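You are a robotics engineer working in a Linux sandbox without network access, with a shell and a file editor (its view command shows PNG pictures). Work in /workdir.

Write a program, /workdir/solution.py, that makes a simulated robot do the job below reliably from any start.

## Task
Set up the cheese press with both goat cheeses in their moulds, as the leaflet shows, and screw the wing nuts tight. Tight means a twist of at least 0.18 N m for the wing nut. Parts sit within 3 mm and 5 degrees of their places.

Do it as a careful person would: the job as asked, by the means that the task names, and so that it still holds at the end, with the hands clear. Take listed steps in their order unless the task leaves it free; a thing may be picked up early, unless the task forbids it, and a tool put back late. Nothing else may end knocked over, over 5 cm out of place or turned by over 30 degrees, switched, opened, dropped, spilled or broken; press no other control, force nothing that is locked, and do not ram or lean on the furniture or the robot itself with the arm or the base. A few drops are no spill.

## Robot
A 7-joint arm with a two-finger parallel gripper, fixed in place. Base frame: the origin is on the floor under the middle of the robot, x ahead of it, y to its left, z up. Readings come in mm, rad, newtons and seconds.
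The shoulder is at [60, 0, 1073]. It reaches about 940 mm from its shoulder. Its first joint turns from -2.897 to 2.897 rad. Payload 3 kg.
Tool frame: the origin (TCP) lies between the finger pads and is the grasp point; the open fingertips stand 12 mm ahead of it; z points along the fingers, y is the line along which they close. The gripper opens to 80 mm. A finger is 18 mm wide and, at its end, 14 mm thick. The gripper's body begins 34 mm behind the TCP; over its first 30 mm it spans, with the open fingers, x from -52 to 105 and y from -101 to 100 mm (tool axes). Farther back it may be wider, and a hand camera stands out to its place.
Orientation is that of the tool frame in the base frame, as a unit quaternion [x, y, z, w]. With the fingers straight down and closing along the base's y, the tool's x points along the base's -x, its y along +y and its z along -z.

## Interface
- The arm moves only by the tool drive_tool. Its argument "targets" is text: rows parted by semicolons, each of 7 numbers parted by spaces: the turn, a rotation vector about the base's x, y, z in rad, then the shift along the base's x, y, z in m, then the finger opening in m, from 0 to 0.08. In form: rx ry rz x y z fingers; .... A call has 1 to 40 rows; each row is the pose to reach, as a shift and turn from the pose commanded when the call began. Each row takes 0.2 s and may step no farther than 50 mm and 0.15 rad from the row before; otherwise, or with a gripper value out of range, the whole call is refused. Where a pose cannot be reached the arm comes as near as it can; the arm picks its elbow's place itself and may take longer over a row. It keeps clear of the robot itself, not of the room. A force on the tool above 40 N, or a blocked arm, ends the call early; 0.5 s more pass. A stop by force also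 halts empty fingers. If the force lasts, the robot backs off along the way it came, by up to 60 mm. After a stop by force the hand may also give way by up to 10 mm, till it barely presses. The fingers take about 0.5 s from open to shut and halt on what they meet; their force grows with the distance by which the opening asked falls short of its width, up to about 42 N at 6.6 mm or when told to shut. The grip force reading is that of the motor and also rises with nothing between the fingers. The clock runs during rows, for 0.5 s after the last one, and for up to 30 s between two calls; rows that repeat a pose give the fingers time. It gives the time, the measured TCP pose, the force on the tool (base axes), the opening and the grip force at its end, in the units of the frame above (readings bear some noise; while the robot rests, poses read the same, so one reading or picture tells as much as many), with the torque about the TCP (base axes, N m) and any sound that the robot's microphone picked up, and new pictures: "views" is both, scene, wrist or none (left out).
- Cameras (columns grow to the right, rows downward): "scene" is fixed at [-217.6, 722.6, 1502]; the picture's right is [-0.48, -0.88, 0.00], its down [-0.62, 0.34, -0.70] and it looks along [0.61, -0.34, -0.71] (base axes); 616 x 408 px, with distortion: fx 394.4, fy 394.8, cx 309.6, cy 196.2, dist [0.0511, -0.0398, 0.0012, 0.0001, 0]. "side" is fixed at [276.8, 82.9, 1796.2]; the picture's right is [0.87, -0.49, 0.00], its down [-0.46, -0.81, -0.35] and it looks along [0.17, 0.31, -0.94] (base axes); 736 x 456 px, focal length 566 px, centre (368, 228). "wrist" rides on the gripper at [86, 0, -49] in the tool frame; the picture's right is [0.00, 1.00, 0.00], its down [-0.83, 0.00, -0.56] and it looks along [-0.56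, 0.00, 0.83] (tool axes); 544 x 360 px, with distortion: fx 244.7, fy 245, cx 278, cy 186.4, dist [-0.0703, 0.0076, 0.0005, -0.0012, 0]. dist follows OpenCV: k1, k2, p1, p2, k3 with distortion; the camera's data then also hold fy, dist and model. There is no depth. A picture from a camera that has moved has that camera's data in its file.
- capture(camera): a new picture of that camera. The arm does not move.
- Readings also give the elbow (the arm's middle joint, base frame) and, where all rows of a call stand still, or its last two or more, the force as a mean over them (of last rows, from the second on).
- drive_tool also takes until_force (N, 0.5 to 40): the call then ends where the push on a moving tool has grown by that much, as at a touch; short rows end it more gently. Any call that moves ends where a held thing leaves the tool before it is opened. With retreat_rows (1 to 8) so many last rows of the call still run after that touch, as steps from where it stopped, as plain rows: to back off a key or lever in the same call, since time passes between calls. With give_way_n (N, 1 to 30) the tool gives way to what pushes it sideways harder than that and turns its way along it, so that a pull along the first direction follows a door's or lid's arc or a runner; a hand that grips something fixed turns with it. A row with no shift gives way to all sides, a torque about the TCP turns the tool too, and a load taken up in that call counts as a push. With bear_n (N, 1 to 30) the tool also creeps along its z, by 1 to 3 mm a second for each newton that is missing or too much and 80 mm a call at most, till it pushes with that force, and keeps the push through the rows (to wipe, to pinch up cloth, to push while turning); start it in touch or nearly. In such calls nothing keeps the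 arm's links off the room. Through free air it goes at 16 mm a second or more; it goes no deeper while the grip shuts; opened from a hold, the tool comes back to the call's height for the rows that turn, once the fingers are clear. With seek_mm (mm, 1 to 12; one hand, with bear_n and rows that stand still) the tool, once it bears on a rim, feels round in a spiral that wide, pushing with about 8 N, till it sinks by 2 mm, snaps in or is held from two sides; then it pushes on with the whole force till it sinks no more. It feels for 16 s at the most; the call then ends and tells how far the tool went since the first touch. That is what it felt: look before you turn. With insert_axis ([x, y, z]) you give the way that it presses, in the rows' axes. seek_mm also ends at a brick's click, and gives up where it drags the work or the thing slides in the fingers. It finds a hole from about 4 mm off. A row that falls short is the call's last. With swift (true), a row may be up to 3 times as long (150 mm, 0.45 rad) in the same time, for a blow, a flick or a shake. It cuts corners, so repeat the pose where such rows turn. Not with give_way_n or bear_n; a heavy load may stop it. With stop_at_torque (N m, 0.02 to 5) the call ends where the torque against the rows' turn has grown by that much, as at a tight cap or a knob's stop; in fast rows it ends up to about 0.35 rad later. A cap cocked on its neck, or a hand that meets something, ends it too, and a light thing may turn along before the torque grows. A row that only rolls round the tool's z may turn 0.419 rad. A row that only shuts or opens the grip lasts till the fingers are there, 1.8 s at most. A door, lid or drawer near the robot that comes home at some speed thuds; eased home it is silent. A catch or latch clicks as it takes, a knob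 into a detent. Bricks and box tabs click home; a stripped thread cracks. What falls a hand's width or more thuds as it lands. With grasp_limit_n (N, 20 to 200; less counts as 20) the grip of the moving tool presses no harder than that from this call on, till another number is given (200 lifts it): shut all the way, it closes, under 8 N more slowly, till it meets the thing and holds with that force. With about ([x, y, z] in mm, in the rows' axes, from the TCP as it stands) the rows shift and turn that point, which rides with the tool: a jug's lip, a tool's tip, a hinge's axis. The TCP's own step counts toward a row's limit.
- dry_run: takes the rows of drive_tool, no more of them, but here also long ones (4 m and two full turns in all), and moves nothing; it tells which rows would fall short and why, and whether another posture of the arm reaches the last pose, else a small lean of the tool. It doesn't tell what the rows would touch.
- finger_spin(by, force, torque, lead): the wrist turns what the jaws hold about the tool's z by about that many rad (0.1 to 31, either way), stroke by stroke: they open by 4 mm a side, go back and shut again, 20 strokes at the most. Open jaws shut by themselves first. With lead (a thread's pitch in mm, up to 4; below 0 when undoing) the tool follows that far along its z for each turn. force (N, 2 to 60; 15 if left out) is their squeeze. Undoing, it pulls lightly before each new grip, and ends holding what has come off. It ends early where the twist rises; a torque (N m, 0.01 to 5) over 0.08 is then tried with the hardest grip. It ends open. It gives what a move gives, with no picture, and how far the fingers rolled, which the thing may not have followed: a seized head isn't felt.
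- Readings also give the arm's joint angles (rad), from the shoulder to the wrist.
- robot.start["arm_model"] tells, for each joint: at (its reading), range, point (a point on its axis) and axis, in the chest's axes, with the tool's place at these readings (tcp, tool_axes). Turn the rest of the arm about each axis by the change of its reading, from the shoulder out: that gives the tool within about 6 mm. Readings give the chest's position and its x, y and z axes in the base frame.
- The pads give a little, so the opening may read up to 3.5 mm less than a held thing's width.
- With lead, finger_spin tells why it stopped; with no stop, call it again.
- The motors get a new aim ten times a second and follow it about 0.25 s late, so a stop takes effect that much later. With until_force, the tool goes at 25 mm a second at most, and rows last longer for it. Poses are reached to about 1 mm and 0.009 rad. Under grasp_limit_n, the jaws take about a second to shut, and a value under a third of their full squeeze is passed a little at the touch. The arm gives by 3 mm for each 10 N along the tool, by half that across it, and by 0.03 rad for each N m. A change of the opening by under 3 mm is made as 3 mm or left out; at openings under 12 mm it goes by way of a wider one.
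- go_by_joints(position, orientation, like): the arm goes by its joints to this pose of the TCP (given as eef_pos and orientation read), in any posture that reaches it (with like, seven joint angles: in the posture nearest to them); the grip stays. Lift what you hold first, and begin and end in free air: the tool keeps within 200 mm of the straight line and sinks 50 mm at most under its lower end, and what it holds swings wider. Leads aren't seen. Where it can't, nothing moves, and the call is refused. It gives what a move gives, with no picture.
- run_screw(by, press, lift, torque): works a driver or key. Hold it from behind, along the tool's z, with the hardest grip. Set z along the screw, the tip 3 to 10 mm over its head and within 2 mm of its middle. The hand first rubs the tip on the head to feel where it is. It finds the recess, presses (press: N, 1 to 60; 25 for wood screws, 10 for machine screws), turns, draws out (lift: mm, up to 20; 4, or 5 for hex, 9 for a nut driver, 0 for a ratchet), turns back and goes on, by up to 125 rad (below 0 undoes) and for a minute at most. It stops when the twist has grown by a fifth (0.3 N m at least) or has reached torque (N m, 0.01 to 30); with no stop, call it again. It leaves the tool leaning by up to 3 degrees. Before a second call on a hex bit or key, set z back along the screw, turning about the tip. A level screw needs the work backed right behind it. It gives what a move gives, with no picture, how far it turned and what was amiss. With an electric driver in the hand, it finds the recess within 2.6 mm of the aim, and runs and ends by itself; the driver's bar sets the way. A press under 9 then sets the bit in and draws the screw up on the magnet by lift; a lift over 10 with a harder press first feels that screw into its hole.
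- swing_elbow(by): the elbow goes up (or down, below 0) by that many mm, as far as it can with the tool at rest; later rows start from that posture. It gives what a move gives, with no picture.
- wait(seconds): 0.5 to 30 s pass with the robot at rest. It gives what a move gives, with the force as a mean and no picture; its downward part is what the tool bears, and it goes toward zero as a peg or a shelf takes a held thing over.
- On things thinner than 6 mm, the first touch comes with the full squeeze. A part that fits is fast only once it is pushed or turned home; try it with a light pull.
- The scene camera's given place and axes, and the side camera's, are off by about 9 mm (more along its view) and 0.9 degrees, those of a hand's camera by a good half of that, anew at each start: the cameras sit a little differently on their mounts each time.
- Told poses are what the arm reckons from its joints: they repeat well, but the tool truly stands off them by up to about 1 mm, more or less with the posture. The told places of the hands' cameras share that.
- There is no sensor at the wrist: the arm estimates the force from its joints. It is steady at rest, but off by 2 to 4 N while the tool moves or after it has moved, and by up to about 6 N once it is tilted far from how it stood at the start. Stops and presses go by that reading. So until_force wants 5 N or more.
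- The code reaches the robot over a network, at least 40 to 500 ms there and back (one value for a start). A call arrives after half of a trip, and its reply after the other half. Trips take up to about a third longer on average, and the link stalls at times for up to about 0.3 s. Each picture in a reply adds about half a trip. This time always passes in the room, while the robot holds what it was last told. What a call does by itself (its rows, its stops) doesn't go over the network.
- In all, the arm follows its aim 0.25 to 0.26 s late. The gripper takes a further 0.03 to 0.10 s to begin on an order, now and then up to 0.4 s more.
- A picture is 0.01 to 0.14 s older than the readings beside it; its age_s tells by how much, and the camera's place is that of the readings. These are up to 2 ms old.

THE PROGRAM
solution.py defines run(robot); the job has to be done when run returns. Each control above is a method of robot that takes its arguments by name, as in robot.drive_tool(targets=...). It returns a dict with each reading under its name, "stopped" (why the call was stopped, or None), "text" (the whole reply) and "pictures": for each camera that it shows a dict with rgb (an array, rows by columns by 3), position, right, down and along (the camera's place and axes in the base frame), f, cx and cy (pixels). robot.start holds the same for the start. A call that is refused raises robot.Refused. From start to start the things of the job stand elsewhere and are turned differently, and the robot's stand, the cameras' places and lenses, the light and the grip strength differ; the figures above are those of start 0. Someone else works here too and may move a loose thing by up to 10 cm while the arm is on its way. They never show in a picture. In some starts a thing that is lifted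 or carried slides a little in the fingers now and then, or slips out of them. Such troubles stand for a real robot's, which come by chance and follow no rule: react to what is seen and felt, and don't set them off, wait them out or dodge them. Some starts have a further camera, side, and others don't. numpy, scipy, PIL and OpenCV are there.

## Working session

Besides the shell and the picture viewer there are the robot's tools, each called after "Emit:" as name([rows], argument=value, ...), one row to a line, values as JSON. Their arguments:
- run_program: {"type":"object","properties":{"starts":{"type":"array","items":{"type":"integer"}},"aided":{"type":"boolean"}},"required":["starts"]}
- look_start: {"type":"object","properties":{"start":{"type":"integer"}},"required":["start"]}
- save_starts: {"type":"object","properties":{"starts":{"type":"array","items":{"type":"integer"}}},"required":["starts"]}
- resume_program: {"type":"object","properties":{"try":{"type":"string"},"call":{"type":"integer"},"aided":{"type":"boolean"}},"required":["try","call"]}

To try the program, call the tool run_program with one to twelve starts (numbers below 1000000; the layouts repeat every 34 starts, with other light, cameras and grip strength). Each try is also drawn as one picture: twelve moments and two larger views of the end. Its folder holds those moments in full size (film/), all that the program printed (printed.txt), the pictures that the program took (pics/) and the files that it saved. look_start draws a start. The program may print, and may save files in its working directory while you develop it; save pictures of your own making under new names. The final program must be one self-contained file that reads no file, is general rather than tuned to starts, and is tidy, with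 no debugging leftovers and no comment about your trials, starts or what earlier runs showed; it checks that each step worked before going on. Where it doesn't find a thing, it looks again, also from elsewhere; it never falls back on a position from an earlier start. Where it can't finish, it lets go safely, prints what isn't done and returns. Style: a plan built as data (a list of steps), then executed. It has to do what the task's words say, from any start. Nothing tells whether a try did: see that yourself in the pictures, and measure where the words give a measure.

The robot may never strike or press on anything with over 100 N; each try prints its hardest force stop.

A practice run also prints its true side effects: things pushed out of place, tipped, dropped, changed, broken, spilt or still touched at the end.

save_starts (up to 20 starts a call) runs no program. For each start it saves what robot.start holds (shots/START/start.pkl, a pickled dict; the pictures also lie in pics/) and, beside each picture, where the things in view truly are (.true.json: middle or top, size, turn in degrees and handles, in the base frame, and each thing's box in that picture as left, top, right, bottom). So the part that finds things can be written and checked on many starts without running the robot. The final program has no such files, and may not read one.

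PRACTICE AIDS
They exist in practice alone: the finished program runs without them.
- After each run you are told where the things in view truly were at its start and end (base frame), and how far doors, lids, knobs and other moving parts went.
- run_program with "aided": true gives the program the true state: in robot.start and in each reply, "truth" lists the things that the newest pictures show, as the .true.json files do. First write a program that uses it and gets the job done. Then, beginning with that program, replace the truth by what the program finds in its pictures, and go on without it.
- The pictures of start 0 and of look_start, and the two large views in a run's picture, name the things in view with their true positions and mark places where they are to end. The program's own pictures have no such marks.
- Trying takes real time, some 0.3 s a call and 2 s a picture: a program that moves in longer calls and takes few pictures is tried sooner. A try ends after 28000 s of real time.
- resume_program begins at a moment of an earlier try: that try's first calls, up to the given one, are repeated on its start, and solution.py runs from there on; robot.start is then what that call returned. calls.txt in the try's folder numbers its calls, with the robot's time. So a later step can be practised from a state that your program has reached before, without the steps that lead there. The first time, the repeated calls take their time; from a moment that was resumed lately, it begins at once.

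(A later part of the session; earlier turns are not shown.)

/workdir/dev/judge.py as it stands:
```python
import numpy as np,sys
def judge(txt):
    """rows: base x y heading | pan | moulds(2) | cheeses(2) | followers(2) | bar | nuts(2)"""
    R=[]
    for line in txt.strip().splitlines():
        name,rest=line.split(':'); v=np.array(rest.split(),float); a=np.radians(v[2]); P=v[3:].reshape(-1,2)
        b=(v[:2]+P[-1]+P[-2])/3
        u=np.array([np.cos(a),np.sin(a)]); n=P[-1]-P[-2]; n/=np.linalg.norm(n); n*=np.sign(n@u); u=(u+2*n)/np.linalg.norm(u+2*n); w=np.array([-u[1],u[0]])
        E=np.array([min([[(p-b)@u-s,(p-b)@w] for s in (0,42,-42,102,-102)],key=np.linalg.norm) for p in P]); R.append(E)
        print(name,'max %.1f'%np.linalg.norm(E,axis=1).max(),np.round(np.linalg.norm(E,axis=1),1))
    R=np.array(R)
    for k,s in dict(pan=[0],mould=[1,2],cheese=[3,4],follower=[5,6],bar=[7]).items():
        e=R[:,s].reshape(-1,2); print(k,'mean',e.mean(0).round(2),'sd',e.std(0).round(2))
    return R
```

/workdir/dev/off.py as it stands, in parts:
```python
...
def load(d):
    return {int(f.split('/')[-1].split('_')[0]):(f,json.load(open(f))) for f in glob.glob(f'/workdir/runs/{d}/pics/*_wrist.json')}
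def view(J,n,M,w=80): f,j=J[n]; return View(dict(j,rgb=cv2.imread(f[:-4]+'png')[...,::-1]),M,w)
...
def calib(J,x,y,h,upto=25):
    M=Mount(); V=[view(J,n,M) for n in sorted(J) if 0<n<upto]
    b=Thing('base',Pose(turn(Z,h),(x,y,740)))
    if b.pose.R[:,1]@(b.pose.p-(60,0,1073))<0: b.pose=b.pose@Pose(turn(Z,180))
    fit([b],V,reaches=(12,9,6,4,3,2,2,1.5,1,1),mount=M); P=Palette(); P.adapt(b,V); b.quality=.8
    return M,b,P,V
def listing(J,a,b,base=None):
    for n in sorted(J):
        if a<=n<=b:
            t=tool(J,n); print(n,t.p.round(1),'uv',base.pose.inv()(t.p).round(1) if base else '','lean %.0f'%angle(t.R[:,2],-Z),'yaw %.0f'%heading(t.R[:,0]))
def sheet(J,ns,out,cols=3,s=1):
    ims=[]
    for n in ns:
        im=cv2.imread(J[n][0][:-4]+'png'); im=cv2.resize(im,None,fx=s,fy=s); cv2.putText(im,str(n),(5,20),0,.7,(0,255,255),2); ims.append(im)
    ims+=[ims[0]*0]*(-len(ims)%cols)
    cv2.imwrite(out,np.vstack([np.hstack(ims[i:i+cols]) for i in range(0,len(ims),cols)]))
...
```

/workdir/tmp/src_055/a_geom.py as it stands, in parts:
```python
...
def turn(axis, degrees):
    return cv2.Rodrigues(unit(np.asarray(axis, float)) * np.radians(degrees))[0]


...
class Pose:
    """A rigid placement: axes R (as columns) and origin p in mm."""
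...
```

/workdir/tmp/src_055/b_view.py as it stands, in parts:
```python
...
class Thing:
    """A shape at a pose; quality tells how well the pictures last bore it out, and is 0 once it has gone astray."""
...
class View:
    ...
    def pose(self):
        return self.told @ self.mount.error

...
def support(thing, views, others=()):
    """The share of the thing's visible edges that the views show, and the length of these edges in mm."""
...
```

Emit:
run_program(starts=[202,203,204,205,206,207,208,209,210,211,212,213])

```text
start 202: the program ran to its end; ended at 935 s after 306 calls; force stops 0; side effects: none; picture: runs/055_start202/film.png
truly, at the start (base frame, mm): cheese press base middle [594.0, -123.0, 802.0], turned -90.0 degrees; whey pan middle [511.0, 199.0, 756.0], turned 96.0 degrees; cheese mould middle [659.0, 263.0, 775.0], turned 24.0 degrees; fresh goat cheese middle [556.0, -340.0, 765.0], turned -90.0 degrees; wooden follower middle [632.0, -305.0, 768.0], turned 53.0 degrees; cheese mould middle [655.0, 74.0, 775.0], turned -23.0 degrees; fresh goat cheese middle [556.0, -430.0, 765.0], turned -90.0 degrees; wooden follower middle [639.0, -430.0, 768.0], turned -90.0 degrees; pressure bar middle [772.0, 208.0, 754.0], turned 70.0 degrees; wing nut middle [737.0, -303.0, 757.0], turned -132.0 degrees; wing nut middle [707.0, -403.0, 757.0], turned 26.0 degrees; mould board middle [641.0, 155.0, 748.0], turned -90.0 degrees; curd board middle [631.0, -385.0, 744.0], turned -90.0 degrees
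truly, at the end (base frame, mm): cheese press base middle [594.0, -122.0, 802.0], turned -90.0 degrees; whey pan middle [595.0, -122.0, 764.0], turned 90.0 degrees; cheese mould middle [594.0, -164.0, 786.0], turned -37.0 degrees; fresh goat cheese middle [594.0, -80.0, 780.0], turned 176.0 degrees; wooden follower middle [594.0, -80.0, 817.0], turned -71.0 degrees; cheese mould middle [594.0, -81.0, 786.0], turned -89.0 degrees; fresh goat cheese middle [594.0, -166.0, 780.0], turned 133.0 degrees; wooden follower middle [594.0, -165.0, 817.0], turned 6.0 degrees; pressure bar middle [595.0, -123.0, 844.0], turned 90.0 degrees; wing nut middle [594.0, -225.0, 863.0], turned -176.0 degrees; wing nut middle [594.0, -21.0, 863.0], turned -25.0 degrees; mould board middle [641.0, 155.0, 748.0], turned -90.0 degrees; cheese press leaflet middle [893.0, -146.0, 873.0], turned -90.0 degrees; curd board middle [631.0, -385.0, 744.0], turned -90.0 degrees
Trying to set the pan on the base: the pan is not where it was.
Looking for the pan again.
The nut took a twist of 0.55 N m.
The nut took a twist of 0.47 N m.
The press is set up and both nuts are tight.

start 203: the program ran to its end; ended at 991 s after 364 calls; force stops 0; side effects: none; picture: runs/055_start203/film.png
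truly, at the start (base frame, mm): cheese press base middle [552.0, 373.0, 802.0], turned -53.0 degrees; whey pan middle [301.0, 522.0, 757.0], turned 108.0 degrees; cheese mould middle [320.0, 712.0, 775.0], turned -47.0 degrees; fresh goat cheese middle [669.0, 188.0, 765.0], turned -45.0 degrees; wooden follower middle [705.0, 248.0, 768.0], turned -47.0 degrees; cheese mould middle [390.0, 599.0, 775.0], turned -36.0 degrees; fresh goat cheese middle [733.0, 124.0, 765.0], turned -45.0 degrees; wooden follower middle [880.0, 181.0, 765.0], turned 7.0 degrees; pressure bar middle [425.0, 743.0, 758.0], turned 147.0 degrees; wing nut middle [749.0, 353.0, 749.0], turned 56.0 degrees; wing nut middle [773.0, 309.0, 757.0], turned 85.0 degrees; mould board middle [371.0, 613.0, 748.0], turned -46.0 degrees
truly, at the end (base frame, mm): cheese press base middle [552.0, 373.0, 802.0], turned -52.0 degrees; whey pan middle [553.0, 373.0, 764.0], turned 128.0 degrees; cheese mould middle [578.0, 339.0, 786.0], turned 18.0 degrees; fresh goat cheese middle [526.0, 405.0, 780.0], turned 179.0 degrees; wooden follower middle [527.0, 407.0, 817.0], turned -17.0 degrees; cheese mould middle [527.0, 406.0, 786.0], turned -126.0 degrees; fresh goat cheese middle [578.0, 339.0, 780.0], turned 69.0 degrees; wooden follower middle [579.0, 339.0, 817.0], turned -104.0 degrees; pressure bar middle [552.0, 372.0, 844.0], turned -53.0 degrees; wing nut middle [614.0, 292.0, 863.0], turned 25.0 degrees; wing nut middle [490.0, 454.0, 863.0], turned -131.0 degrees; cheese press leaflet middle [754.0, 570.0, 873.0], turned -45.0 degrees; curd board middle [754.0, 209.0, 744.0], turned -45.0 degrees; mould board middle [376.0, 614.0, 748.0], turned -45.0 degrees
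Moving the bar to where it can be taken.
Looking for the bar again.
The nut stuck 4 mm above its place.
The nut took a twist of 0.50 N m.
The nut took a twist of 0.42 N m.
The press is set up and both nuts are tight.

start 204: the program ran to its end; ended at 961 s after 353 calls; force stops 0; side effects: none; picture: runs/055_start204/film.png
truly, at the start (base frame, mm): cheese press base middle [511.0, 395.0, 802.0], turned -42.0 degrees; whey pan middle [197.0, 634.0, 757.0], turned -74.0 degrees; cheese mould middle [337.0, 665.0, 775.0], turned -127.0 degrees; fresh goat cheese middle [634.0, 223.0, 765.0], turned -45.0 degrees; wooden follower middle [827.0, 294.0, 768.0], turned 76.0 degrees; cheese mould middle [412.0, 576.0, 775.0], turned -87.0 degrees; fresh goat cheese middle [697.0, 160.0, 765.0], turned -45.0 degrees; wooden follower middle [745.0, 351.0, 768.0], turned 27.0 degrees; pressure bar middle [411.0, 701.0, 763.0], turned -45.0 degrees; wing nut middle [692.0, 285.0, 757.0], turned 172.0 degrees; wing nut middle [742.0, 114.0, 749.0], turned 64.0 degrees; curd board middle [718.0, 245.0, 744.0], turned -45.0 degrees
truly, at the end (base frame, mm): cheese press base middle [512.0, 396.0, 802.0], turned -42.0 degrees; whey pan middle [512.0, 397.0, 764.0], turned -42.0 degrees; cheese mould middle [543.0, 368.0, 786.0], turned -22.0 degrees; fresh goat cheese middle [482.0, 426.0, 780.0], turned 3.0 degrees; wooden follower middle [545.0, 369.0, 817.0], turned -39.0 degrees; cheese mould middle [481.0, 426.0, 786.0], turned -118.0 degrees; fresh goat cheese middle [542.0, 369.0, 780.0], turned -23.0 degrees; wooden follower middle [481.0, 427.0, 817.0], turned -145.0 degrees; pressure bar middle [513.0, 397.0, 844.0], turned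 -43.0 degrees; wing nut middle [587.0, 327.0, 862.0], turned -41.0 degrees; wing nut middle [437.0, 465.0, 863.0], turned 48.0 degrees; cheese press leaflet middle [749.0, 605.0, 873.0], turned -47.0 degrees; curd board middle [716.0, 242.0, 744.0], turned -45.0 degrees; mould board middle [344.0, 634.0, 748.0], turned -45.0 degrees
Looking for the mould again.
The nut took a twist of 0.42 N m.
The nut took a twist of 0.46 N m.
The press is set up and both nuts are tight.

start 205: the program ran to its end; ended at 1008 s after 357 calls; force stops 0; side effects: none; picture: runs/055_start205/film.png
truly, at the start (base frame, mm): cheese press base middle [553.0, -189.0, 802.0], turned -94.0 degrees; whey pan middle [463.0, 56.0, 757.0], turned -68.0 degrees; cheese mould middle [625.0, 131.0, 775.0], turned -174.0 degrees; fresh goat cheese middle [671.0, -462.0, 765.0], turned -125.0 degrees; wooden follower middle [573.0, -413.0, 768.0], turned 108.0 degrees; cheese mould middle [484.0, 198.0, 775.0], turned 24.0 degrees; fresh goat cheese middle [506.0, -480.0, 765.0], turned -90.0 degrees; wooden follower middle [589.0, -480.0, 768.0], turned -90.0 degrees; pressure bar middle [684.0, 96.0, 763.0], turned -93.0 degrees; wing nut middle [694.0, -332.0, 749.0], turned -62.0 degrees; wing nut middle [697.0, -534.0, 749.0], turned 159.0 degrees; mould board middle [589.0, 101.0, 748.0], turned -93.0 degrees
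truly, at the end (base frame, mm): cheese press base middle [553.0, -189.0, 802.0], turned -94.0 degrees; whey pan middle [554.0, -188.0, 764.0], turned 86.0 degrees; cheese mould middle [551.0, -231.0, 786.0], turned 124.0 degrees; fresh goat cheese middle [550.0, -231.0, 780.0], turned 155.0 degrees; wooden follower middle [557.0, -147.0, 817.0], turned 149.0 degrees; cheese mould middle [556.0, -147.0, 786.0], turned -125.0 degrees; fresh goat cheese middle [556.0, -147.0, 780.0], turned -104.0 degrees; wooden follower middle [551.0, -232.0, 817.0], turned 62.0 degrees; pressure bar middle [554.0, -189.0, 844.0], turned -95.0 degrees; wing nut middle [561.0, -87.0, 864.0], turned 111.0 degrees; wing nut middle [545.0, -291.0, 862.0], turned 16.0 degrees; cheese press leaflet middle [843.0, -195.0, 873.0], turned -89.0 degrees; mould board middle [589.0, 101.0, 748.0], turned -93.0 degrees; curd board middle [581.0, -435.0, 744.0], turned -90.0 degrees
Trying to set a wing nut on the right rod: the nut left the fingers short of its place.
Looking for the nut again.
The nut took a twist of 0.44 N m.
The nut took a twist of 0.42 N m.
The press is set up and both nuts are tight.

start 206: the program ran to its end; ended at 859 s after 323 calls; force stops 0; side effects: none; picture: runs/055_start206/film.png
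truly, at the start (base frame, mm): cheese press base middle [573.0, 319.0, 802.0], turned -45.0 degrees; whey pan middle [304.0, 486.0, 756.0], turned 165.0 degrees; cheese mould middle [341.0, 667.0, 775.0], turned 171.0 degrees; fresh goat cheese middle [704.0, 153.0, 765.0], turned -45.0 degrees; wooden follower middle [763.0, 212.0, 768.0], turned -45.0 degrees; cheese mould middle [430.0, 588.0, 775.0], turned 43.0 degrees; fresh goat cheese middle [776.0, 6.0, 761.0], turned 119.0 degrees; wooden follower middle [817.0, 175.0, 768.0], turned -126.0 degrees; pressure bar middle [453.0, 662.0, 763.0], turned -44.0 degrees; wing nut middle [747.0, 316.0, 749.0], turned -13.0 degrees; wing nut middle [904.0, 169.0, 757.0], turned 35.0 degrees; mould board middle [388.0, 594.0, 748.0], turned -44.0 degrees
truly, at the end (base frame, mm): cheese press base middle [573.0, 319.0, 802.0], turned -45.0 degrees; whey pan middle [574.0, 319.0, 764.0], turned 135.0 degrees; cheese mould middle [603.0, 290.0, 786.0], turned -89.0 degrees; fresh goat cheese middle [543.0, 349.0, 780.0], turned 132.0 degrees; wooden follower middle [543.0, 349.0, 817.0], turned -81.0 degrees; cheese mould middle [544.0, 349.0, 786.0], turned 23.0 degrees; fresh goat cheese middle [604.0, 289.0, 780.0], turned 134.0 degrees; wooden follower middle [603.0, 291.0, 817.0], turned -20.0 degrees; pressure bar middle [574.0, 319.0, 844.0], turned -45.0 degrees; wing nut middle [501.0, 391.0, 863.0], turned -27.0 degrees; wing nut middle [645.0, 247.0, 863.0], turned -88.0 degrees; cheese press leaflet middle [803.0, 541.0, 873.0], turned -46.0 degrees; curd board middle [789.0, 174.0, 744.0], turned -45.0 degrees; mould board middle [388.0, 594.0, 748.0], turned -44.0 degrees
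Looking for the mould again.
The nut took a twist of 0.52 N m.
The nut took a twist of 0.46 N m.
The press is set up and both nuts are tight.

start 207: the program ran to its end; ended at 851 s after 292 calls; force stops 0; side effects: none; picture: runs/055_start207/film.png
truly, at the start (base frame, mm): cheese press base middle [581.0, -30.0, 802.0], turned -90.0 degrees; whey pan middle [527.0, 183.0, 757.0], turned -3.0 degrees; cheese mould middle [523.0, 327.0, 775.0], turned -103.0 degrees; fresh goat cheese middle [556.0, -240.0, 765.0], turned -90.0 degrees; wooden follower middle [618.0, -207.0, 768.0], turned 2.0 degrees; cheese mould middle [623.0, 352.0, 775.0], turned -69.0 degrees; fresh goat cheese middle [556.0, -330.0, 765.0], turned -90.0 degrees; wooden follower middle [630.0, -393.0, 765.0], turned -176.0 degrees; pressure bar middle [672.0, 155.0, 755.0], turned -93.0 degrees; wing nut middle [699.0, -308.0, 757.0], turned -175.0 degrees; wing nut middle [760.0, -191.0, 749.0], turned 81.0 degrees; mould board middle [641.0, 255.0, 748.0], turned -90.0 degrees
truly, at the end (base frame, mm): cheese press base middle [581.0, -30.0, 802.0], turned -90.0 degrees; whey pan middle [580.0, -31.0, 764.0], turned 90.0 degrees; cheese mould middle [582.0, 11.0, 786.0], turned 97.0 degrees; fresh goat cheese middle [581.0, 12.0, 780.0], turned 147.0 degrees; wooden follower middle [582.0, 12.0, 817.0], turned -36.0 degrees; cheese mould middle [580.0, -72.0, 786.0], turned -147.0 degrees; fresh goat cheese middle [580.0, -71.0, 780.0], turned -70.0 degrees; wooden follower middle [582.0, -72.0, 817.0], turned -157.0 degrees; pressure bar middle [581.0, -30.0, 844.0], turned -90.0 degrees; wing nut middle [581.0, 72.0, 863.0], turned -96.0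 degrees; wing nut middle [580.0, -132.0, 863.0], turned -118.0 degrees; cheese press leaflet middle [896.0, -18.0, 873.0], turned -91.0 degrees; mould board middle [641.0, 255.0, 748.0], turned -90.0 degrees; curd board middle [632.0, -285.0, 744.0], turned -90.0 degrees
The nut took a twist of 0.42 N m.
The nut took a twist of 0.56 N m.
The press is set up and both nuts are tight.

start 208: the program ran to its end; ended at 1501 s after 432 calls; force stops 0; side effects: none; picture: runs/055_start208/film.png
truly, at the start (base frame, mm): cheese press base middle [602.0, -189.0, 802.0], turned -90.0 degrees; whey pan middle [550.0, 201.0, 757.0], turned -66.0 degrees; cheese mould middle [675.0, 222.0, 775.0], turned 86.0 degrees; fresh goat cheese middle [735.0, -513.0, 765.0], turned -98.0 degrees; wooden follower middle [654.0, -397.0, 768.0], turned -91.0 degrees; cheese mould middle [582.0, 41.0, 775.0], turned -109.0 degrees; fresh goat cheese middle [569.0, -486.0, 765.0], turned -91.0 degrees; wooden follower middle [661.0, -469.0, 768.0], turned 30.0 degrees; pressure bar middle [743.0, 56.0, 763.0], turned 92.0 degrees; wing nut middle [739.0, -395.0, 757.0], turned -16.0 degrees; wing nut middle [609.0, -551.0, 749.0], turned -81.0 degrees
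truly, at the end (base frame, mm): cheese press base middle [600.0, -163.0, 802.0], turned -89.0 degrees; whey pan middle [601.0, -164.0, 764.0], turned -89.0 degrees; cheese mould middle [602.0, -205.0, 786.0], turned -42.0 degrees; fresh goat cheese middle [601.0, -205.0, 780.0], turned -168.0 degrees; wooden follower middle [600.0, -121.0, 817.0], turned -73.0 degrees; cheese mould middle [600.0, -122.0, 786.0], turned 33.0 degrees; fresh goat cheese middle [600.0, -121.0, 780.0], turned 104.0 degrees; wooden follower middle [602.0, -205.0, 816.0], turned -159.0 degrees; pressure bar middle [600.0, -163.0, 844.0], turned -88.0 degrees; wing nut middle [602.0, -265.0, 862.0], turned -165.0 degrees; wing nut middle [597.0, -61.0, 863.0], turned 64.0 degrees; mould board middle [645.0, 108.0, 748.0], turned -90.0 degrees; cheese press leaflet middle [903.0, -169.0, 873.0], turned -86.0 degrees; curd board middle [645.0, -442.0, 744.0], turned -91.0 degrees
Trying to set a wing nut on the left rod: the nut left the fingers short of its place.
While setting it aside: the hand was stopped on its way (stopped in row 5: the held thing left the tool; the commanded pose is now the measured one).
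Looking for the nut again.
Trying to set a wing nut on the left rod: the base is not where it was.
Looking for the base again.
Looking for the nut again.
Trying to set a wing nut on the left rod: the hand was stopped on its way (stopped in row 5: the held thing left the tool; the commanded pose is now the measured one).
Looking for the nut again.
The nut took a twist of 0.47 N m.
The nut took a twist of 0.42 N m.
Trying to check the finished press: the pan is not in its place.
Trying to check the finished press: the pan is not in its place.
Trying to check the finished press: the pan is not in its place.
Trying to check the finished press: the pan is not in its place.
Trying to check the finished press: the pan is not in its place.
Trying to check the finished press: the pan is not in its place.
Trying to check the finished press: the pan is not in its place.
Trying to check the finished press: the pan is not in its place.
Not done: check the finished press

start 209: the program ran to its end; ended at 887 s after 323 calls; force stops 0; side effects: none; picture: runs/055_start209/film.png
truly, at the start (base frame, mm): cheese press base middle [588.0, -75.0, 802.0], turned -91.0 degrees; whey pan middle [541.0, 239.0, 757.0], turned -104.0 degrees; cheese mould middle [671.0, 292.0, 775.0], turned 151.0 degrees; fresh goat cheese middle [556.0, -290.0, 765.0], turned -90.0 degrees; wooden follower middle [649.0, -241.0, 768.0], turned -101.0 degrees; cheese mould middle [528.0, 98.0, 775.0], turned -79.0 degrees; fresh goat cheese middle [556.0, -380.0, 765.0], turned -90.0 degrees; wooden follower middle [638.0, -448.0, 764.0], turned 81.0 degrees; pressure bar middle [736.0, 205.0, 763.0], turned -90.0 degrees; wing nut middle [684.0, -363.0, 757.0], turned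 -122.0 degrees; wing nut middle [758.0, -437.0, 749.0], turned 144.0 degrees; mould board middle [641.0, 205.0, 748.0], turned -90.0 degrees
truly, at the end (base frame, mm): cheese press base middle [588.0, -76.0, 802.0], turned -91.0 degrees; whey pan middle [588.0, -76.0, 764.0], turned -91.0 degrees; cheese mould middle [587.0, -117.0, 786.0], turned -51.0 degrees; fresh goat cheese middle [589.0, -33.0, 780.0], turned 121.0 degrees; wooden follower middle [589.0, -33.0, 817.0], turned 77.0 degrees; cheese mould middle [588.0, -34.0, 786.0], turned -70.0 degrees; fresh goat cheese middle [588.0, -117.0, 780.0], turned -39.0 degrees; wooden follower middle [588.0, -118.0, 817.0], turned -89.0 degrees; pressure bar middle [589.0, -75.0, 844.0], turned -91.0 degrees; wing nut middle [589.0, 26.0, 864.0], turned 57.0 degrees; wing nut middle [587.0, -178.0, 862.0], turned -140.0 degrees; mould board middle [641.0, 205.0, 748.0], turned -90.0 degrees; cheese press leaflet middle [899.0, -94.0, 873.0], turned -91.0 degrees; curd board middle [631.0, -335.0, 744.0], turned -90.0 degrees
Looking for the mould again.
The nut took a twist of 0.42 N m.
The nut took a twist of 0.43 N m.
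The press is set up and both nuts are tight.

start 210: the program ran to its end; ended at 1002 s after 330 calls; force stops 0; side effects: none; picture: runs/055_start210/film.png
truly, at the start (base frame, mm): cheese press base middle [586.0, 325.0, 802.0], turned -44.0 degrees; whey pan middle [287.0, 506.0, 756.0], turned 174.0 degrees; cheese mould middle [350.0, 667.0, 775.0], turned 58.0 degrees; fresh goat cheese middle [767.0, 194.0, 765.0], turned 38.0 degrees; wooden follower middle [930.0, 166.0, 766.0], turned 56.0 degrees; cheese mould middle [519.0, 502.0, 775.0], turned -31.0 degrees; fresh goat cheese middle [768.0, 89.0, 765.0], turned -45.0 degrees; wooden follower middle [868.0, 120.0, 768.0], turned -17.0 degrees; pressure bar middle [482.0, 630.0, 763.0], turned -45.0 degrees; wing nut middle [801.0, 298.0, 757.0], turned 124.0 degrees; wing nut middle [722.0, 257.0, 750.0], turned -146.0 degrees; mould board middle [414.0, 563.0, 748.0], turned -45.0 degrees
truly, at the end (base frame, mm): cheese press base middle [585.0, 325.0, 802.0], turned -45.0 degrees; whey pan middle [586.0, 325.0, 764.0], turned 135.0 degrees; cheese mould middle [616.0, 296.0, 786.0], turned 128.0 degrees; fresh goat cheese middle [616.0, 295.0, 780.0], turned 152.0 degrees; wooden follower middle [615.0, 297.0, 817.0], turned -60.0 degrees; cheese mould middle [556.0, 355.0, 786.0], turned -102.0 degrees; fresh goat cheese middle [556.0, 354.0, 780.0], turned -173.0 degrees; wooden follower middle [555.0, 354.0, 817.0], turned 166.0 degrees; pressure bar middle [586.0, 325.0, 844.0], turned 135.0 degrees; wing nut middle [658.0, 253.0, 863.0], turned -73.0 degrees; wing nut middle [513.0, 396.0, 863.0], turned -13.0 degrees; cheese press leaflet middle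 [750.0, 573.0, 873.0], turned -47.0 degrees; mould board middle [414.0, 563.0, 748.0], turned -45.0 degrees; curd board middle [789.0, 174.0, 744.0], turned -45.0 degrees
The nut took a twist of 0.51 N m.
The nut took a twist of 0.50 N m.
The press is set up and both nuts are tight.

start 211: the program ran to its end; ended at 910 s after 302 calls; force stops 0; side effects: none; picture: runs/055_start211/film.png
truly, at the start (base frame, mm): cheese press base middle [597.0, -85.0, 802.0], turned -94.0 degrees; whey pan middle [533.0, 202.0, 757.0], turned 79.0 degrees; cheese mould middle [657.0, 302.0, 775.0], turned 82.0 degrees; fresh goat cheese middle [618.0, -332.0, 765.0], turned -101.0 degrees; wooden follower middle [724.0, -224.0, 765.0], turned -94.0 degrees; cheese mould middle [658.0, 127.0, 775.0], turned 124.0 degrees; fresh goat cheese middle [754.0, -382.0, 763.0], turned -9.0 degrees; wooden follower middle [629.0, -422.0, 768.0], turned -141.0 degrees; pressure bar middle [736.0, 205.0, 763.0], turned -90.0 degrees; wing nut middle [713.0, -290.0, 760.0], turned -90.0 degrees; wing nut middle [753.0, -297.0, 750.0], turned -82.0 degrees; curd board middle [631.0, -335.0, 744.0], turned -90.0 degrees
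truly, at the end (base frame, mm): cheese press base middle [596.0, -85.0, 802.0], turned -94.0 degrees; whey pan middle [596.0, -86.0, 764.0], turned 86.0 degrees; cheese mould middle [593.0, -127.0, 786.0], turned 116.0 degrees; fresh goat cheese middle [600.0, -43.0, 780.0], turned -91.0 degrees; wooden follower middle [598.0, -43.0, 817.0], turned 155.0 degrees; cheese mould middle [599.0, -43.0, 786.0], turned 109.0 degrees; fresh goat cheese middle [592.0, -127.0, 780.0], turned -83.0 degrees; wooden follower middle [594.0, -127.0, 817.0], turned 38.0 degrees; pressure bar middle [597.0, -85.0, 844.0], turned -94.0 degrees; wing nut middle [603.0, 17.0, 864.0], turned 165.0 degrees; wing nut middle [589.0, -187.0, 862.0], turned -161.0 degrees; cheese press leaflet middle [890.0, -63.0, 873.0], turned -88.0 degrees; curd board middle [631.0, -335.0, 744.0], turned -90.0 degrees; mould board middle [641.0, 205.0, 748.0], turned -90.0 degrees
The nut took a twist of 0.43 N m.
The nut took a twist of 0.42 N m.
The press is set up and both nuts are tight.

start 212: the program ran to its end; ended at 976 s after 345 calls; force stops 0; side effects: none; picture: runs/055_start212/film.png
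truly, at the start (base frame, mm): cheese press base middle [536.0, 363.0, 802.0], turned -44.0 degrees; whey pan middle [227.0, 559.0, 756.0], turned -25.0 degrees; cheese mould middle [287.0, 704.0, 774.0], turned 48.0 degrees; fresh goat cheese middle [669.0, 188.0, 765.0], turned -45.0 degrees; wooden follower middle [696.0, 280.0, 768.0], turned 28.0 degrees; cheese mould middle [430.0, 572.0, 775.0], turned -45.0 degrees; fresh goat cheese middle [733.0, 125.0, 765.0], turned -45.0 degrees; wooden follower middle [822.0, 188.0, 768.0], turned -160.0 degrees; pressure bar middle [489.0, 618.0, 763.0], turned -39.0 degrees; wing nut middle [796.0, 345.0, 750.0], turned 161.0 degrees; wing nut middle [850.0, 258.0, 757.0], turned -159.0 degrees
truly, at the end (base frame, mm): cheese press base middle [536.0, 363.0, 802.0], turned -44.0 degrees; whey pan middle [536.0, 363.0, 764.0], turned -44.0 degrees; cheese mould middle [567.0, 334.0, 786.0], turned 2.0 degrees; fresh goat cheese middle [506.0, 393.0, 780.0], turned 166.0 degrees; wooden follower middle [508.0, 394.0, 817.0], turned 62.0 degrees; cheese mould middle [507.0, 393.0, 786.0], turned -59.0 degrees; fresh goat cheese middle [567.0, 333.0, 780.0], turned -68.0 degrees; wooden follower middle [568.0, 334.0, 817.0], turned 180.0 degrees; pressure bar middle [537.0, 364.0, 844.0], turned 136.0 degrees; wing nut middle [609.0, 292.0, 862.0], turned -94.0 degrees; wing nut middle [463.0, 434.0, 863.0], turned 30.0 degrees; cheese press leaflet middle [756.0, 569.0, 873.0], turned -45.0 degrees; mould board middle [379.0, 598.0, 748.0], turned -45.0 degrees; curd board middle [753.0, 210.0, 744.0], turned -45.0 degrees
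Trying to set a wing nut on the left rod: the hand was stopped on its way (stopped in row 10: the held thing left the tool; the commanded pose is now the measured one).
Looking for the nut again.
The nut stuck 5 mm above its place.
The nut stuck 3 mm above its place.
The nut took a twist of 0.48 N m.
The nut took a twist of 0.43 N m.
The press is set up and both nuts are tight.

start 213: the program ran to its end; ended at 1140 s after 426 calls; force stops 0; side effects: none; picture: runs/055_start213/film.png
truly, at the start (base frame, mm): cheese press base middle [594.0, -94.0, 802.0], turned -89.0 degrees; whey pan middle [527.0, 288.0, 757.0], turned 79.0 degrees; cheese mould middle [525.0, 104.0, 775.0], turned -133.0 degrees; fresh goat cheese middle [556.0, -290.0, 765.0], turned -90.0 degrees; wooden follower middle [639.0, -290.0, 768.0], turned -90.0 degrees; cheese mould middle [647.0, 334.0, 775.0], turned -157.0 degrees; fresh goat cheese middle [705.0, -303.0, 765.0], turned -78.0 degrees; wooden follower middle [628.0, -393.0, 768.0], turned 83.0 degrees; pressure bar middle [770.0, 262.0, 758.0], turned 105.0 degrees; wing nut middle [729.0, -442.0, 749.0], turned -1.0 degrees; wing nut middle [519.0, -439.0, 749.0], turned -150.0 degrees; mould board middle [641.0, 205.0, 748.0], turned -90.0 degrees
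truly, at the end (base frame, mm): cheese press base middle [594.0, -94.0, 802.0], turned -89.0 degrees; whey pan middle [594.0, -94.0, 764.0], turned 90.0 degrees; cheese mould middle [593.0, -52.0, 786.0], turned 158.0 degrees; fresh goat cheese middle [593.0, -50.0, 780.0], turned -75.0 degrees; wooden follower middle [593.0, -53.0, 817.0], turned 151.0 degrees; cheese mould middle [594.0, -136.0, 786.0], turned 143.0 degrees; fresh goat cheese middle [594.0, -136.0, 780.0], turned 42.0 degrees; wooden follower middle [594.0, -136.0, 817.0], turned -125.0 degrees; pressure bar middle [594.0, -93.0, 844.0], turned 90.0 degrees; wing nut middle [593.0, 8.0, 863.0], turned -95.0 degrees; wing nut middle [595.0, -196.0, 863.0], turned 101.0 degrees; cheese press leaflet middle [909.0, -90.0, 873.0], turned -93.0 degrees; curd board middle [631.0, -335.0, 744.0], turned -90.0 degrees; mould board middle [644.0, 210.0, 748.0], turned -90.0 degrees
Trying to stand the right mould in the pan: the hand was stopped on its way (stopped in row 6: the held thing left the tool; the commanded pose is now the measured one).
Looking for the mould again.
Trying to stand the right mould in the pan: what looked like the mould is not it.
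Looking for the mould again.
Trying to put a cheese into the right mould: the hand was stopped on its way (stopped in row 11: the held thing left the tool; the commanded pose is now the measured one).
Looking for the cheese again.
Trying to lay the bar over the rods: the bar did not come up as it was held.
Looking for the bar again.
Trying to set a wing nut on the left rod: the hand was stopped on its way (stopped in row 24: the held thing left the tool; the commanded pose is now the measured one).
Looking for the nut again.
The nut took a twist of 0.46 N m.
The nut took a twist of 0.49 N m.
The press is set up and both nuts are tight.
```

```bash
cd /workdir; cmp solution.py tmp/solution_055.py
```

```text
(no output)
```

```bash
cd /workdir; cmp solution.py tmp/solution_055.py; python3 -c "
import sys; sys.path.insert(0,'dev')
from judge import judge
judge('''202: 594 -122 -90 595 -122 594 -164 594 -81 594 -80 594 -166 594 -80 594 -165 595 -123 594 -225 594 -21
203: 552 373 -52 553 373 578 339 527 406 526 405 578 339 527 407 579 339 552 372 614 292 490 454
204: 512 396 -42 512 397 543 368 481 426 482 426 542 369 545 369 481 427 513 397 587 327 437 465
205: 553 -189 -94 554 -188 551 -231 556 -147 550 -231 556 -147 557 -147 551 -232 554 -189 561 -87 545 -291
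206: 573 319 -45 574 319 603 290 544 349 543 349 604 289 543 349 603 291 574 319 501 391 645 247
207: 581 -30 -90 580 -31 582 11 580 -72 581 12 580 -71 582 12 582 -72 581 -30 581 72 580 -132
208: 600 -163 -89 601 -164 602 -205 600 -122 601 -205 600 -121 600 -121 602 -205 600 -163 602 -265 597 -61
209: 588 -76 -91 588 -76 587 -117 588 -34 589 -33 588 -117 589 -33 588 -118 589 -75 589 26 587 -178
210: 585 325 -45 586 325 616 296 556 355 616 295 556 354 615 297 555 354 586 325 658 253 513 396
211: 596 -85 -94 596 -86 593 -127 599 -43 600 -43 592 -127 598 -43 594 -127 597 -85 603 17 589 -187
212: 536 363 -44 536 363 567 334 507 393 506 393 567 333 508 394 568 334 537 364 609 292 463 434
213: 594 -94 -89 594 -94 593 -52 594 -136 593 -50 594 -136 593 -53 594 -136 594 -93 593 8 595 -196''')"; ls runs/055_start208; ls runs/055_start208/pics | grep wrist.png | tr '\n' ' ' | sed 's/_wrist.png//g'; sed -n 150,200p runs/055_start208/calls.txt | cut -c1-120
```

```text
202 max 1.3 [1.2 0.7 0.3 0.7 1.3 0.7 0.3 1.1 0.3 0.3]
203 max 1.5 [1.  0.8 0.7 1.3 0.8 1.  1.5 1.  0.3 0.3]
204 max 2.7 [1.  0.3 1.7 2.  1.7 2.4 2.7 1.4 0.4 0.4]
205 max 1.6 [1.4 1.2 0.2 0.2 0.2 0.8 1.6 1.  0.4 0.4]
206 max 1.7 [1.  0.8 0.8 0.4 1.3 0.4 1.7 1.  0.2 0.2]
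207 max 1.6 [1.2 1.6 0.5 0.2 1.1 1.2 1.5 0.3 0.  0.3]
208 max 1.7 [1.7 1.4 1.6 0.4 1.3 1.3 1.4 0.3 0.1 0.4]
209 max 1.4 [0.  1.1 0.5 1.1 1.1 1.1 0.5 1.4 0.3 0.3]
210 max 1.9 [0.7 1.2 0.9 0.8 0.6 1.9 0.5 0.7 0.2 0.5]
211 max 1.1 [1.  0.1 0.1 1.1 1.1 0.9 0.9 1.  0.2 0.2]
212 max 2.8 [0.  0.9 1.4 0.8 1.1 2.8 1.9 1.4 0.2 0.2]
213 max 2.1 [0.  0.5 0.5 2.1 0.5 1.1 0.5 1.  0.3 0.3]
pan mean [0.18 0.47] sd [0.69 0.55]
mould mean [0.05 0.4 ] sd [0.51 0.68]
cheese mean [-0.09  0.18] sd [0.84 0.67]
follower mean [-0.04  0.82] sd [0.76 0.91]
bar mean [0.   0.69] sd [0.53 0.56]
calls.txt
film
film.png
pics
printed.txt
solution.py
000 002 005 006 008 009 011 013 014 016 018 019 021 023 024 030 036 037 039 040 046 049 054 055 057 058 061 066 069 073 074 076 077 082 087 088 090 091 096 101 102 103 104 107 114 115 116 123 124 126 127 128 135 136 139 140 141 142 147 151 152 153 155 159 161 166 167 168 169 171 176 180 181 182 184 191 195 198 199 200 201 203 205 206 207 209 210 211 215 216 221 222 223 224 225 226 228 231 232 233 234 235 236 237 242 246 247 248 250 251 254 261 264 265 266 268 269 270 272 273 274 276 283 288 289 290 291 295 299 300 302 303 347 348 349 350 351 392 393 394 395 396 413 414 415 423 424 425 430 431 433 434 437 438 439 440 441 444 445 446 447 448 452 453 454 455 456 459 460 461 462 463 466 467 468 469 470 474 475 476 477 478 481 482 483 484 485 150 555.1 s drive_tool
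151 557.2 s drive_tool
152 559.2 s drive_tool
153 565.2 s drive_tool
154 566.9 s drive_tool
155 571.0 s drive_tool
156 573.2 s drive_tool
157 575.1 s drive_tool
158 576.5 s drive_tool
159 581.0 s drive_tool
160 586.0 s drive_tool
161 597.4 s drive_tool
162 601.6 s drive_tool
163 607.7 s drive_tool
164 609.9 s swing_elbow
165 610.4 s capture
166 632.0 s drive_tool
167 636.1 s drive_tool
168 639.7 s drive_tool
169 643.9 s drive_tool
170 654.9 s drive_tool
171 658.2 s drive_tool
172 659.8 s drive_tool
173 661.8 s drive_tool
174 667.1 s drive_tool
175 675.4 s drive_tool
176 682.8 s drive_tool
177 684.4 s drive_tool
178 686.6 s drive_tool
179 691.5 s drive_tool
180 695.5 s drive_tool
181 700.8 s drive_tool
182 706.2 s drive_tool
183 710.4 s drive_tool
184 715.3 s drive_tool
185 719.4 s drive_tool
186 721.1 s swing_elbow
187 722.6 s swing_elbow
188 723.2 s capture
189 729.3 s drive_tool
190 734.2 s drive_tool
191 739.0 s drive_tool
192 747.0 s drive_tool
193 752.0 s drive_tool
194 762.5 s drive_tool
195 765.2 s drive_tool
196 766.9 s drive_tool
197 768.9 s drive_tool
198 773.2 s drive_tool
199 774.7 s drive_tool
200 778.6 s drive_tool
```

View /workdir/runs/055_start208/film.png

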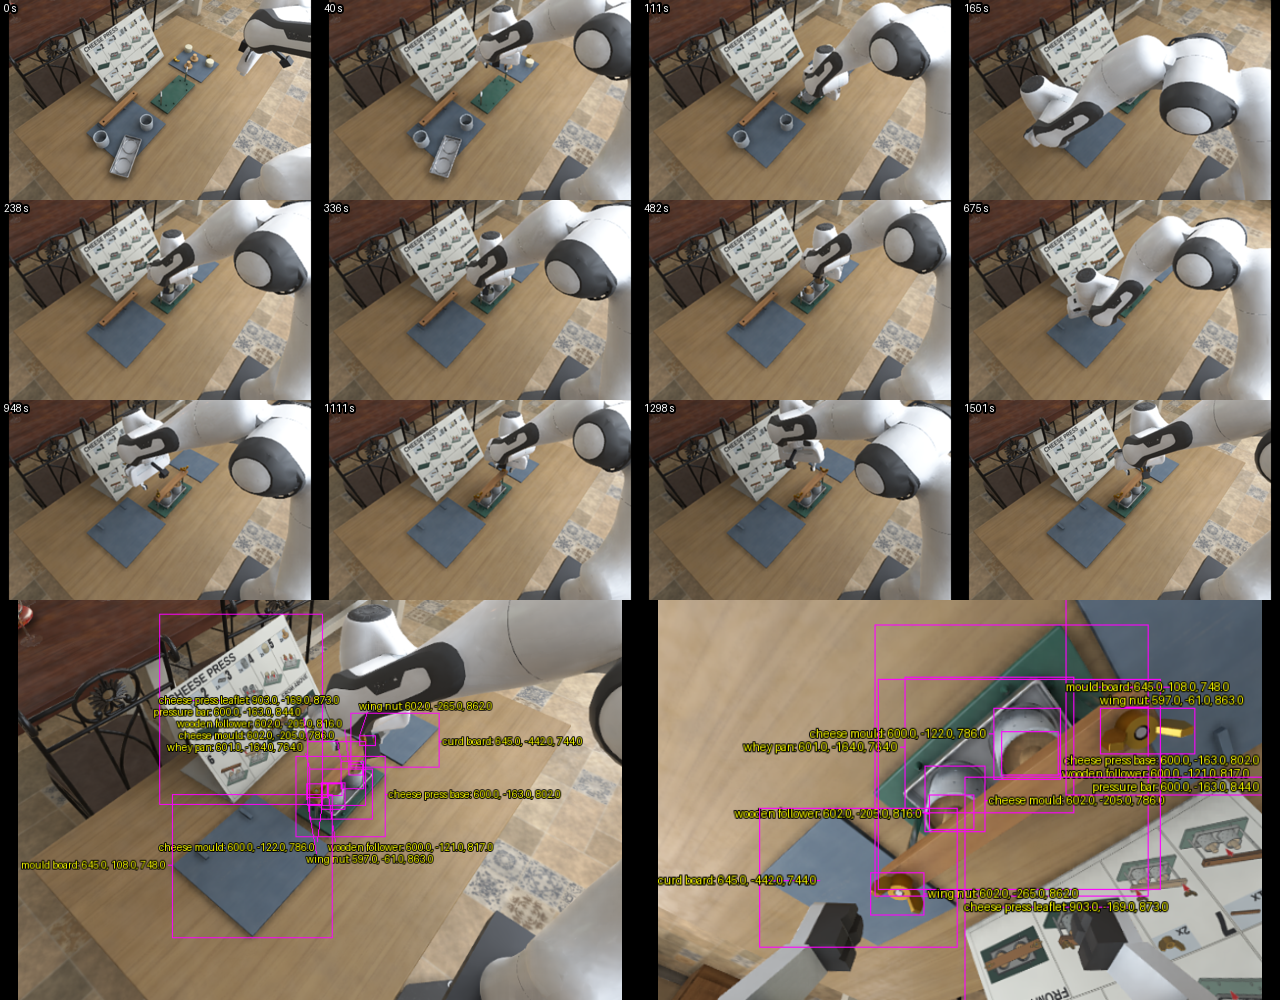

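Emit:
save_starts(starts=[205,208])

```text
shots/205: start.pkl, pics/000_scene.true.json, pics/000_wrist.true.json, pics/000_side.true.json
shots/208: start.pkl, pics/000_scene.true.json, pics/000_wrist.true.json, pics/000_side.true.json
```

```bash
cd /workdir; cat > tmp/o8.py <<'E'
import sys; sys.path.insert(0,'/workdir/dev')
from off import *
J=load('055_start208'); M,b,P,V=calib(J,602,-189,-90,15); print(b.pose.p)
listing(J,190,237,b)
for n in sorted(J):
    if 190<=n<=226:
        t=Thing('base',b.pose); v=view(J,n,M); t2=Thing('base',Pose(turn(Z,-89),(600,-163,740))); print(n,'old %.2f %.0f'%support(t,[v]),'new %.2f %.0f'%support(t2,[v]))
sheet(J,[n for n in sorted(J) if 199<=n<=215][:9],'/workdir/tmp/s.png',3,0.9)
E
python3 tmp/o8.py; sed -n 178,200p runs/055_start208/calls.txt | tr '\n' ';'; cat runs/055_start208/pics/203_wrist.json | head -30 | tr -d '\n '
```

```text
[ 602.829 -189.003  739.997]
191 [604.4 -81.5 891.4] uv [-107.6    1.3  151.4] lean 96 yaw 76
195 [604.4 -58.2 910.4] uv [-130.9    1.2  170.4] lean 77 yaw -69
198 [602.7 -82.8 941.9] uv [-106.2   -0.4  201.9] lean 0 yaw -89
199 [607.6 -87.6 942.5] uv [-101.4    4.5  202.5] lean 0 yaw 171
200 [ 537.5  -99.2 1045.2] uv [-89.7 -65.5 305.2] lean 0 yaw -169
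201 [ 640.9 -158.9 1038.9] uv [-30.3  38.  298.9] lean 20 yaw -109
203 [ 640.4  -34.9 1045.4] uv [-154.2   37.2  305.4] lean 20 yaw 109
205 [ 641.   -35.1 1046.1] uv [-154.1   37.8  306. ] lean 20 yaw 109
206 [624.1 -72.3 927.5] uv [-116.8   21.   187.5] lean 20 yaw 112
207 [603.  -65.3 932.8] uv [-123.7   -0.2  192.7] lean 0 yaw 173
209 [603.7 -61.4 942.3] uv [-127.7    0.5  202.3] lean 0 yaw 174
210 [625.1 -68.5 937. ] uv [-120.6   22.   197. ] lean 20 yaw 112
211 [599.3 -60.4 909.8] uv [-128.7   -3.8  169.8] lean 5 yaw -96
215 [603.9 -87.7 884. ] uv [-101.4    0.8  144. ] lean 5 yaw 150
216 [659.3  52.2 787.6] uv [-241.4   55.8   47.6] lean 5 yaw -32
221 [ 636.  -245.6  975.9] uv [ 56.5  33.3 235.9] lean 0 yaw -59
222 [ 514.8 -226.8  962.5] uv [ 38.  -87.9 222.5] lean 20 yaw -119
223 [ 612.1 -168.6  987.2] uv [-20.5   9.3 247.2] lean 20 yaw 140
224 [ 635.8 -141.4  930.6] uv [-47.7  32.8 190.6] lean 20 yaw 102
225 [ 566.2 -152.   932.4] uv [-37.  -36.7 192.4] lean 0 yaw 163
226 [601.4  23.3 927. ] uv [-212.4   -2.   187. ] lean 0 yaw -155
228 [715.   -9.  919.6] uv [-180.4  111.7  179.5] lean 20 yaw -95
231 [715.   -9.  919.7] uv [-180.4  111.7  179.6] lean 20 yaw -95
232 [684.7 110.2 927. ] uv [-299.5   81.1  187. ] lean 20 yaw 123
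233 [686.8  49.6 825.5] uv [-238.9   83.3   85.5] lean 20 yaw 124
234 [665.1  53.4 831.1] uv [-242.6   61.6   91. ] lean 0 yaw -155
235 [ 613.8 -550.5  818.6] uv [361.5  11.9  78.7] lean 0 yaw -165
236 [ 610.4 -556.7  819.6] uv [367.6   8.5  79.7] lean 0 yaw 95
237 [ 615.5 -552.3  787.4] uv [363.3  13.6  47.5] lean 25 yaw -81
191 old 0.38 651 new 0.20 522
195 old 0.24 1039 new 0.39 856
198 old 0.09 496 new 0.34 528
199 old 0.24 1183 new 0.27 1124
200 old 0.25 1156 new 0.35 1112
201 old 0.27 818 new 0.57 979
203 old 0.29 1080 new 0.50 1061
205 old 0.28 1080 new 0.49 1060
206 old 0.25 1113 new 0.36 1078
207 old 0.24 1181 new 0.28 1169
209 old 0.23 1187 new 0.28 1187
210 old 0.23 1118 new 0.42 1074
211 old 0.13 484 new 0.43 508
215 old 0.27 1087 new 0.30 1085
216 old 0.07 170 new 0.27 266
221 old 0.16 1034 new 0.48 1044
222 old 0.19 1132 new 0.42 1131
223 old 0.21 969 new 0.55 988
224 old 0.27 999 new 0.44 1006
225 old 0.29 1080 new 0.31 1064
226 old 0.21 744 new 0.41 738
178 686.6 s drive_tool;179 691.5 s drive_tool;180 695.5 s drive_tool;181 700.8 s drive_tool;182 706.2 s drive_tool;183 710.4 s drive_tool;184 715.3 s drive_tool;185 719.4 s drive_tool;186 721.1 s swing_elbow;187 722.6 s swing_elbow;188 723.2 s capture;189 729.3 s drive_tool;190 734.2 s drive_tool;191 739.0 s drive_tool;192 747.0 s drive_tool;193 752.0 s drive_tool;194 762.5 s drive_tool;195 765.2 s drive_tool;196 766.9 s drive_tool;197 768.9 s drive_tool;198 773.2 s drive_tool;199 774.7 s drive_tool;200 778.6 s drive_tool;{"position":[629.0,42.3,1106.1],"right":[0.8825,0.364,-0.2978],"down":[0.4599,-0.8002,0.3851],"along":[-0.098,-0.4768,-0.8735],"f":244.7,"cx":278.0,"cy":186.4,"fy":245.0,"dist":[-0.0703,0.0076,0.0005,-0.0012,0],"model":"radial","age_s":0.023}
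```

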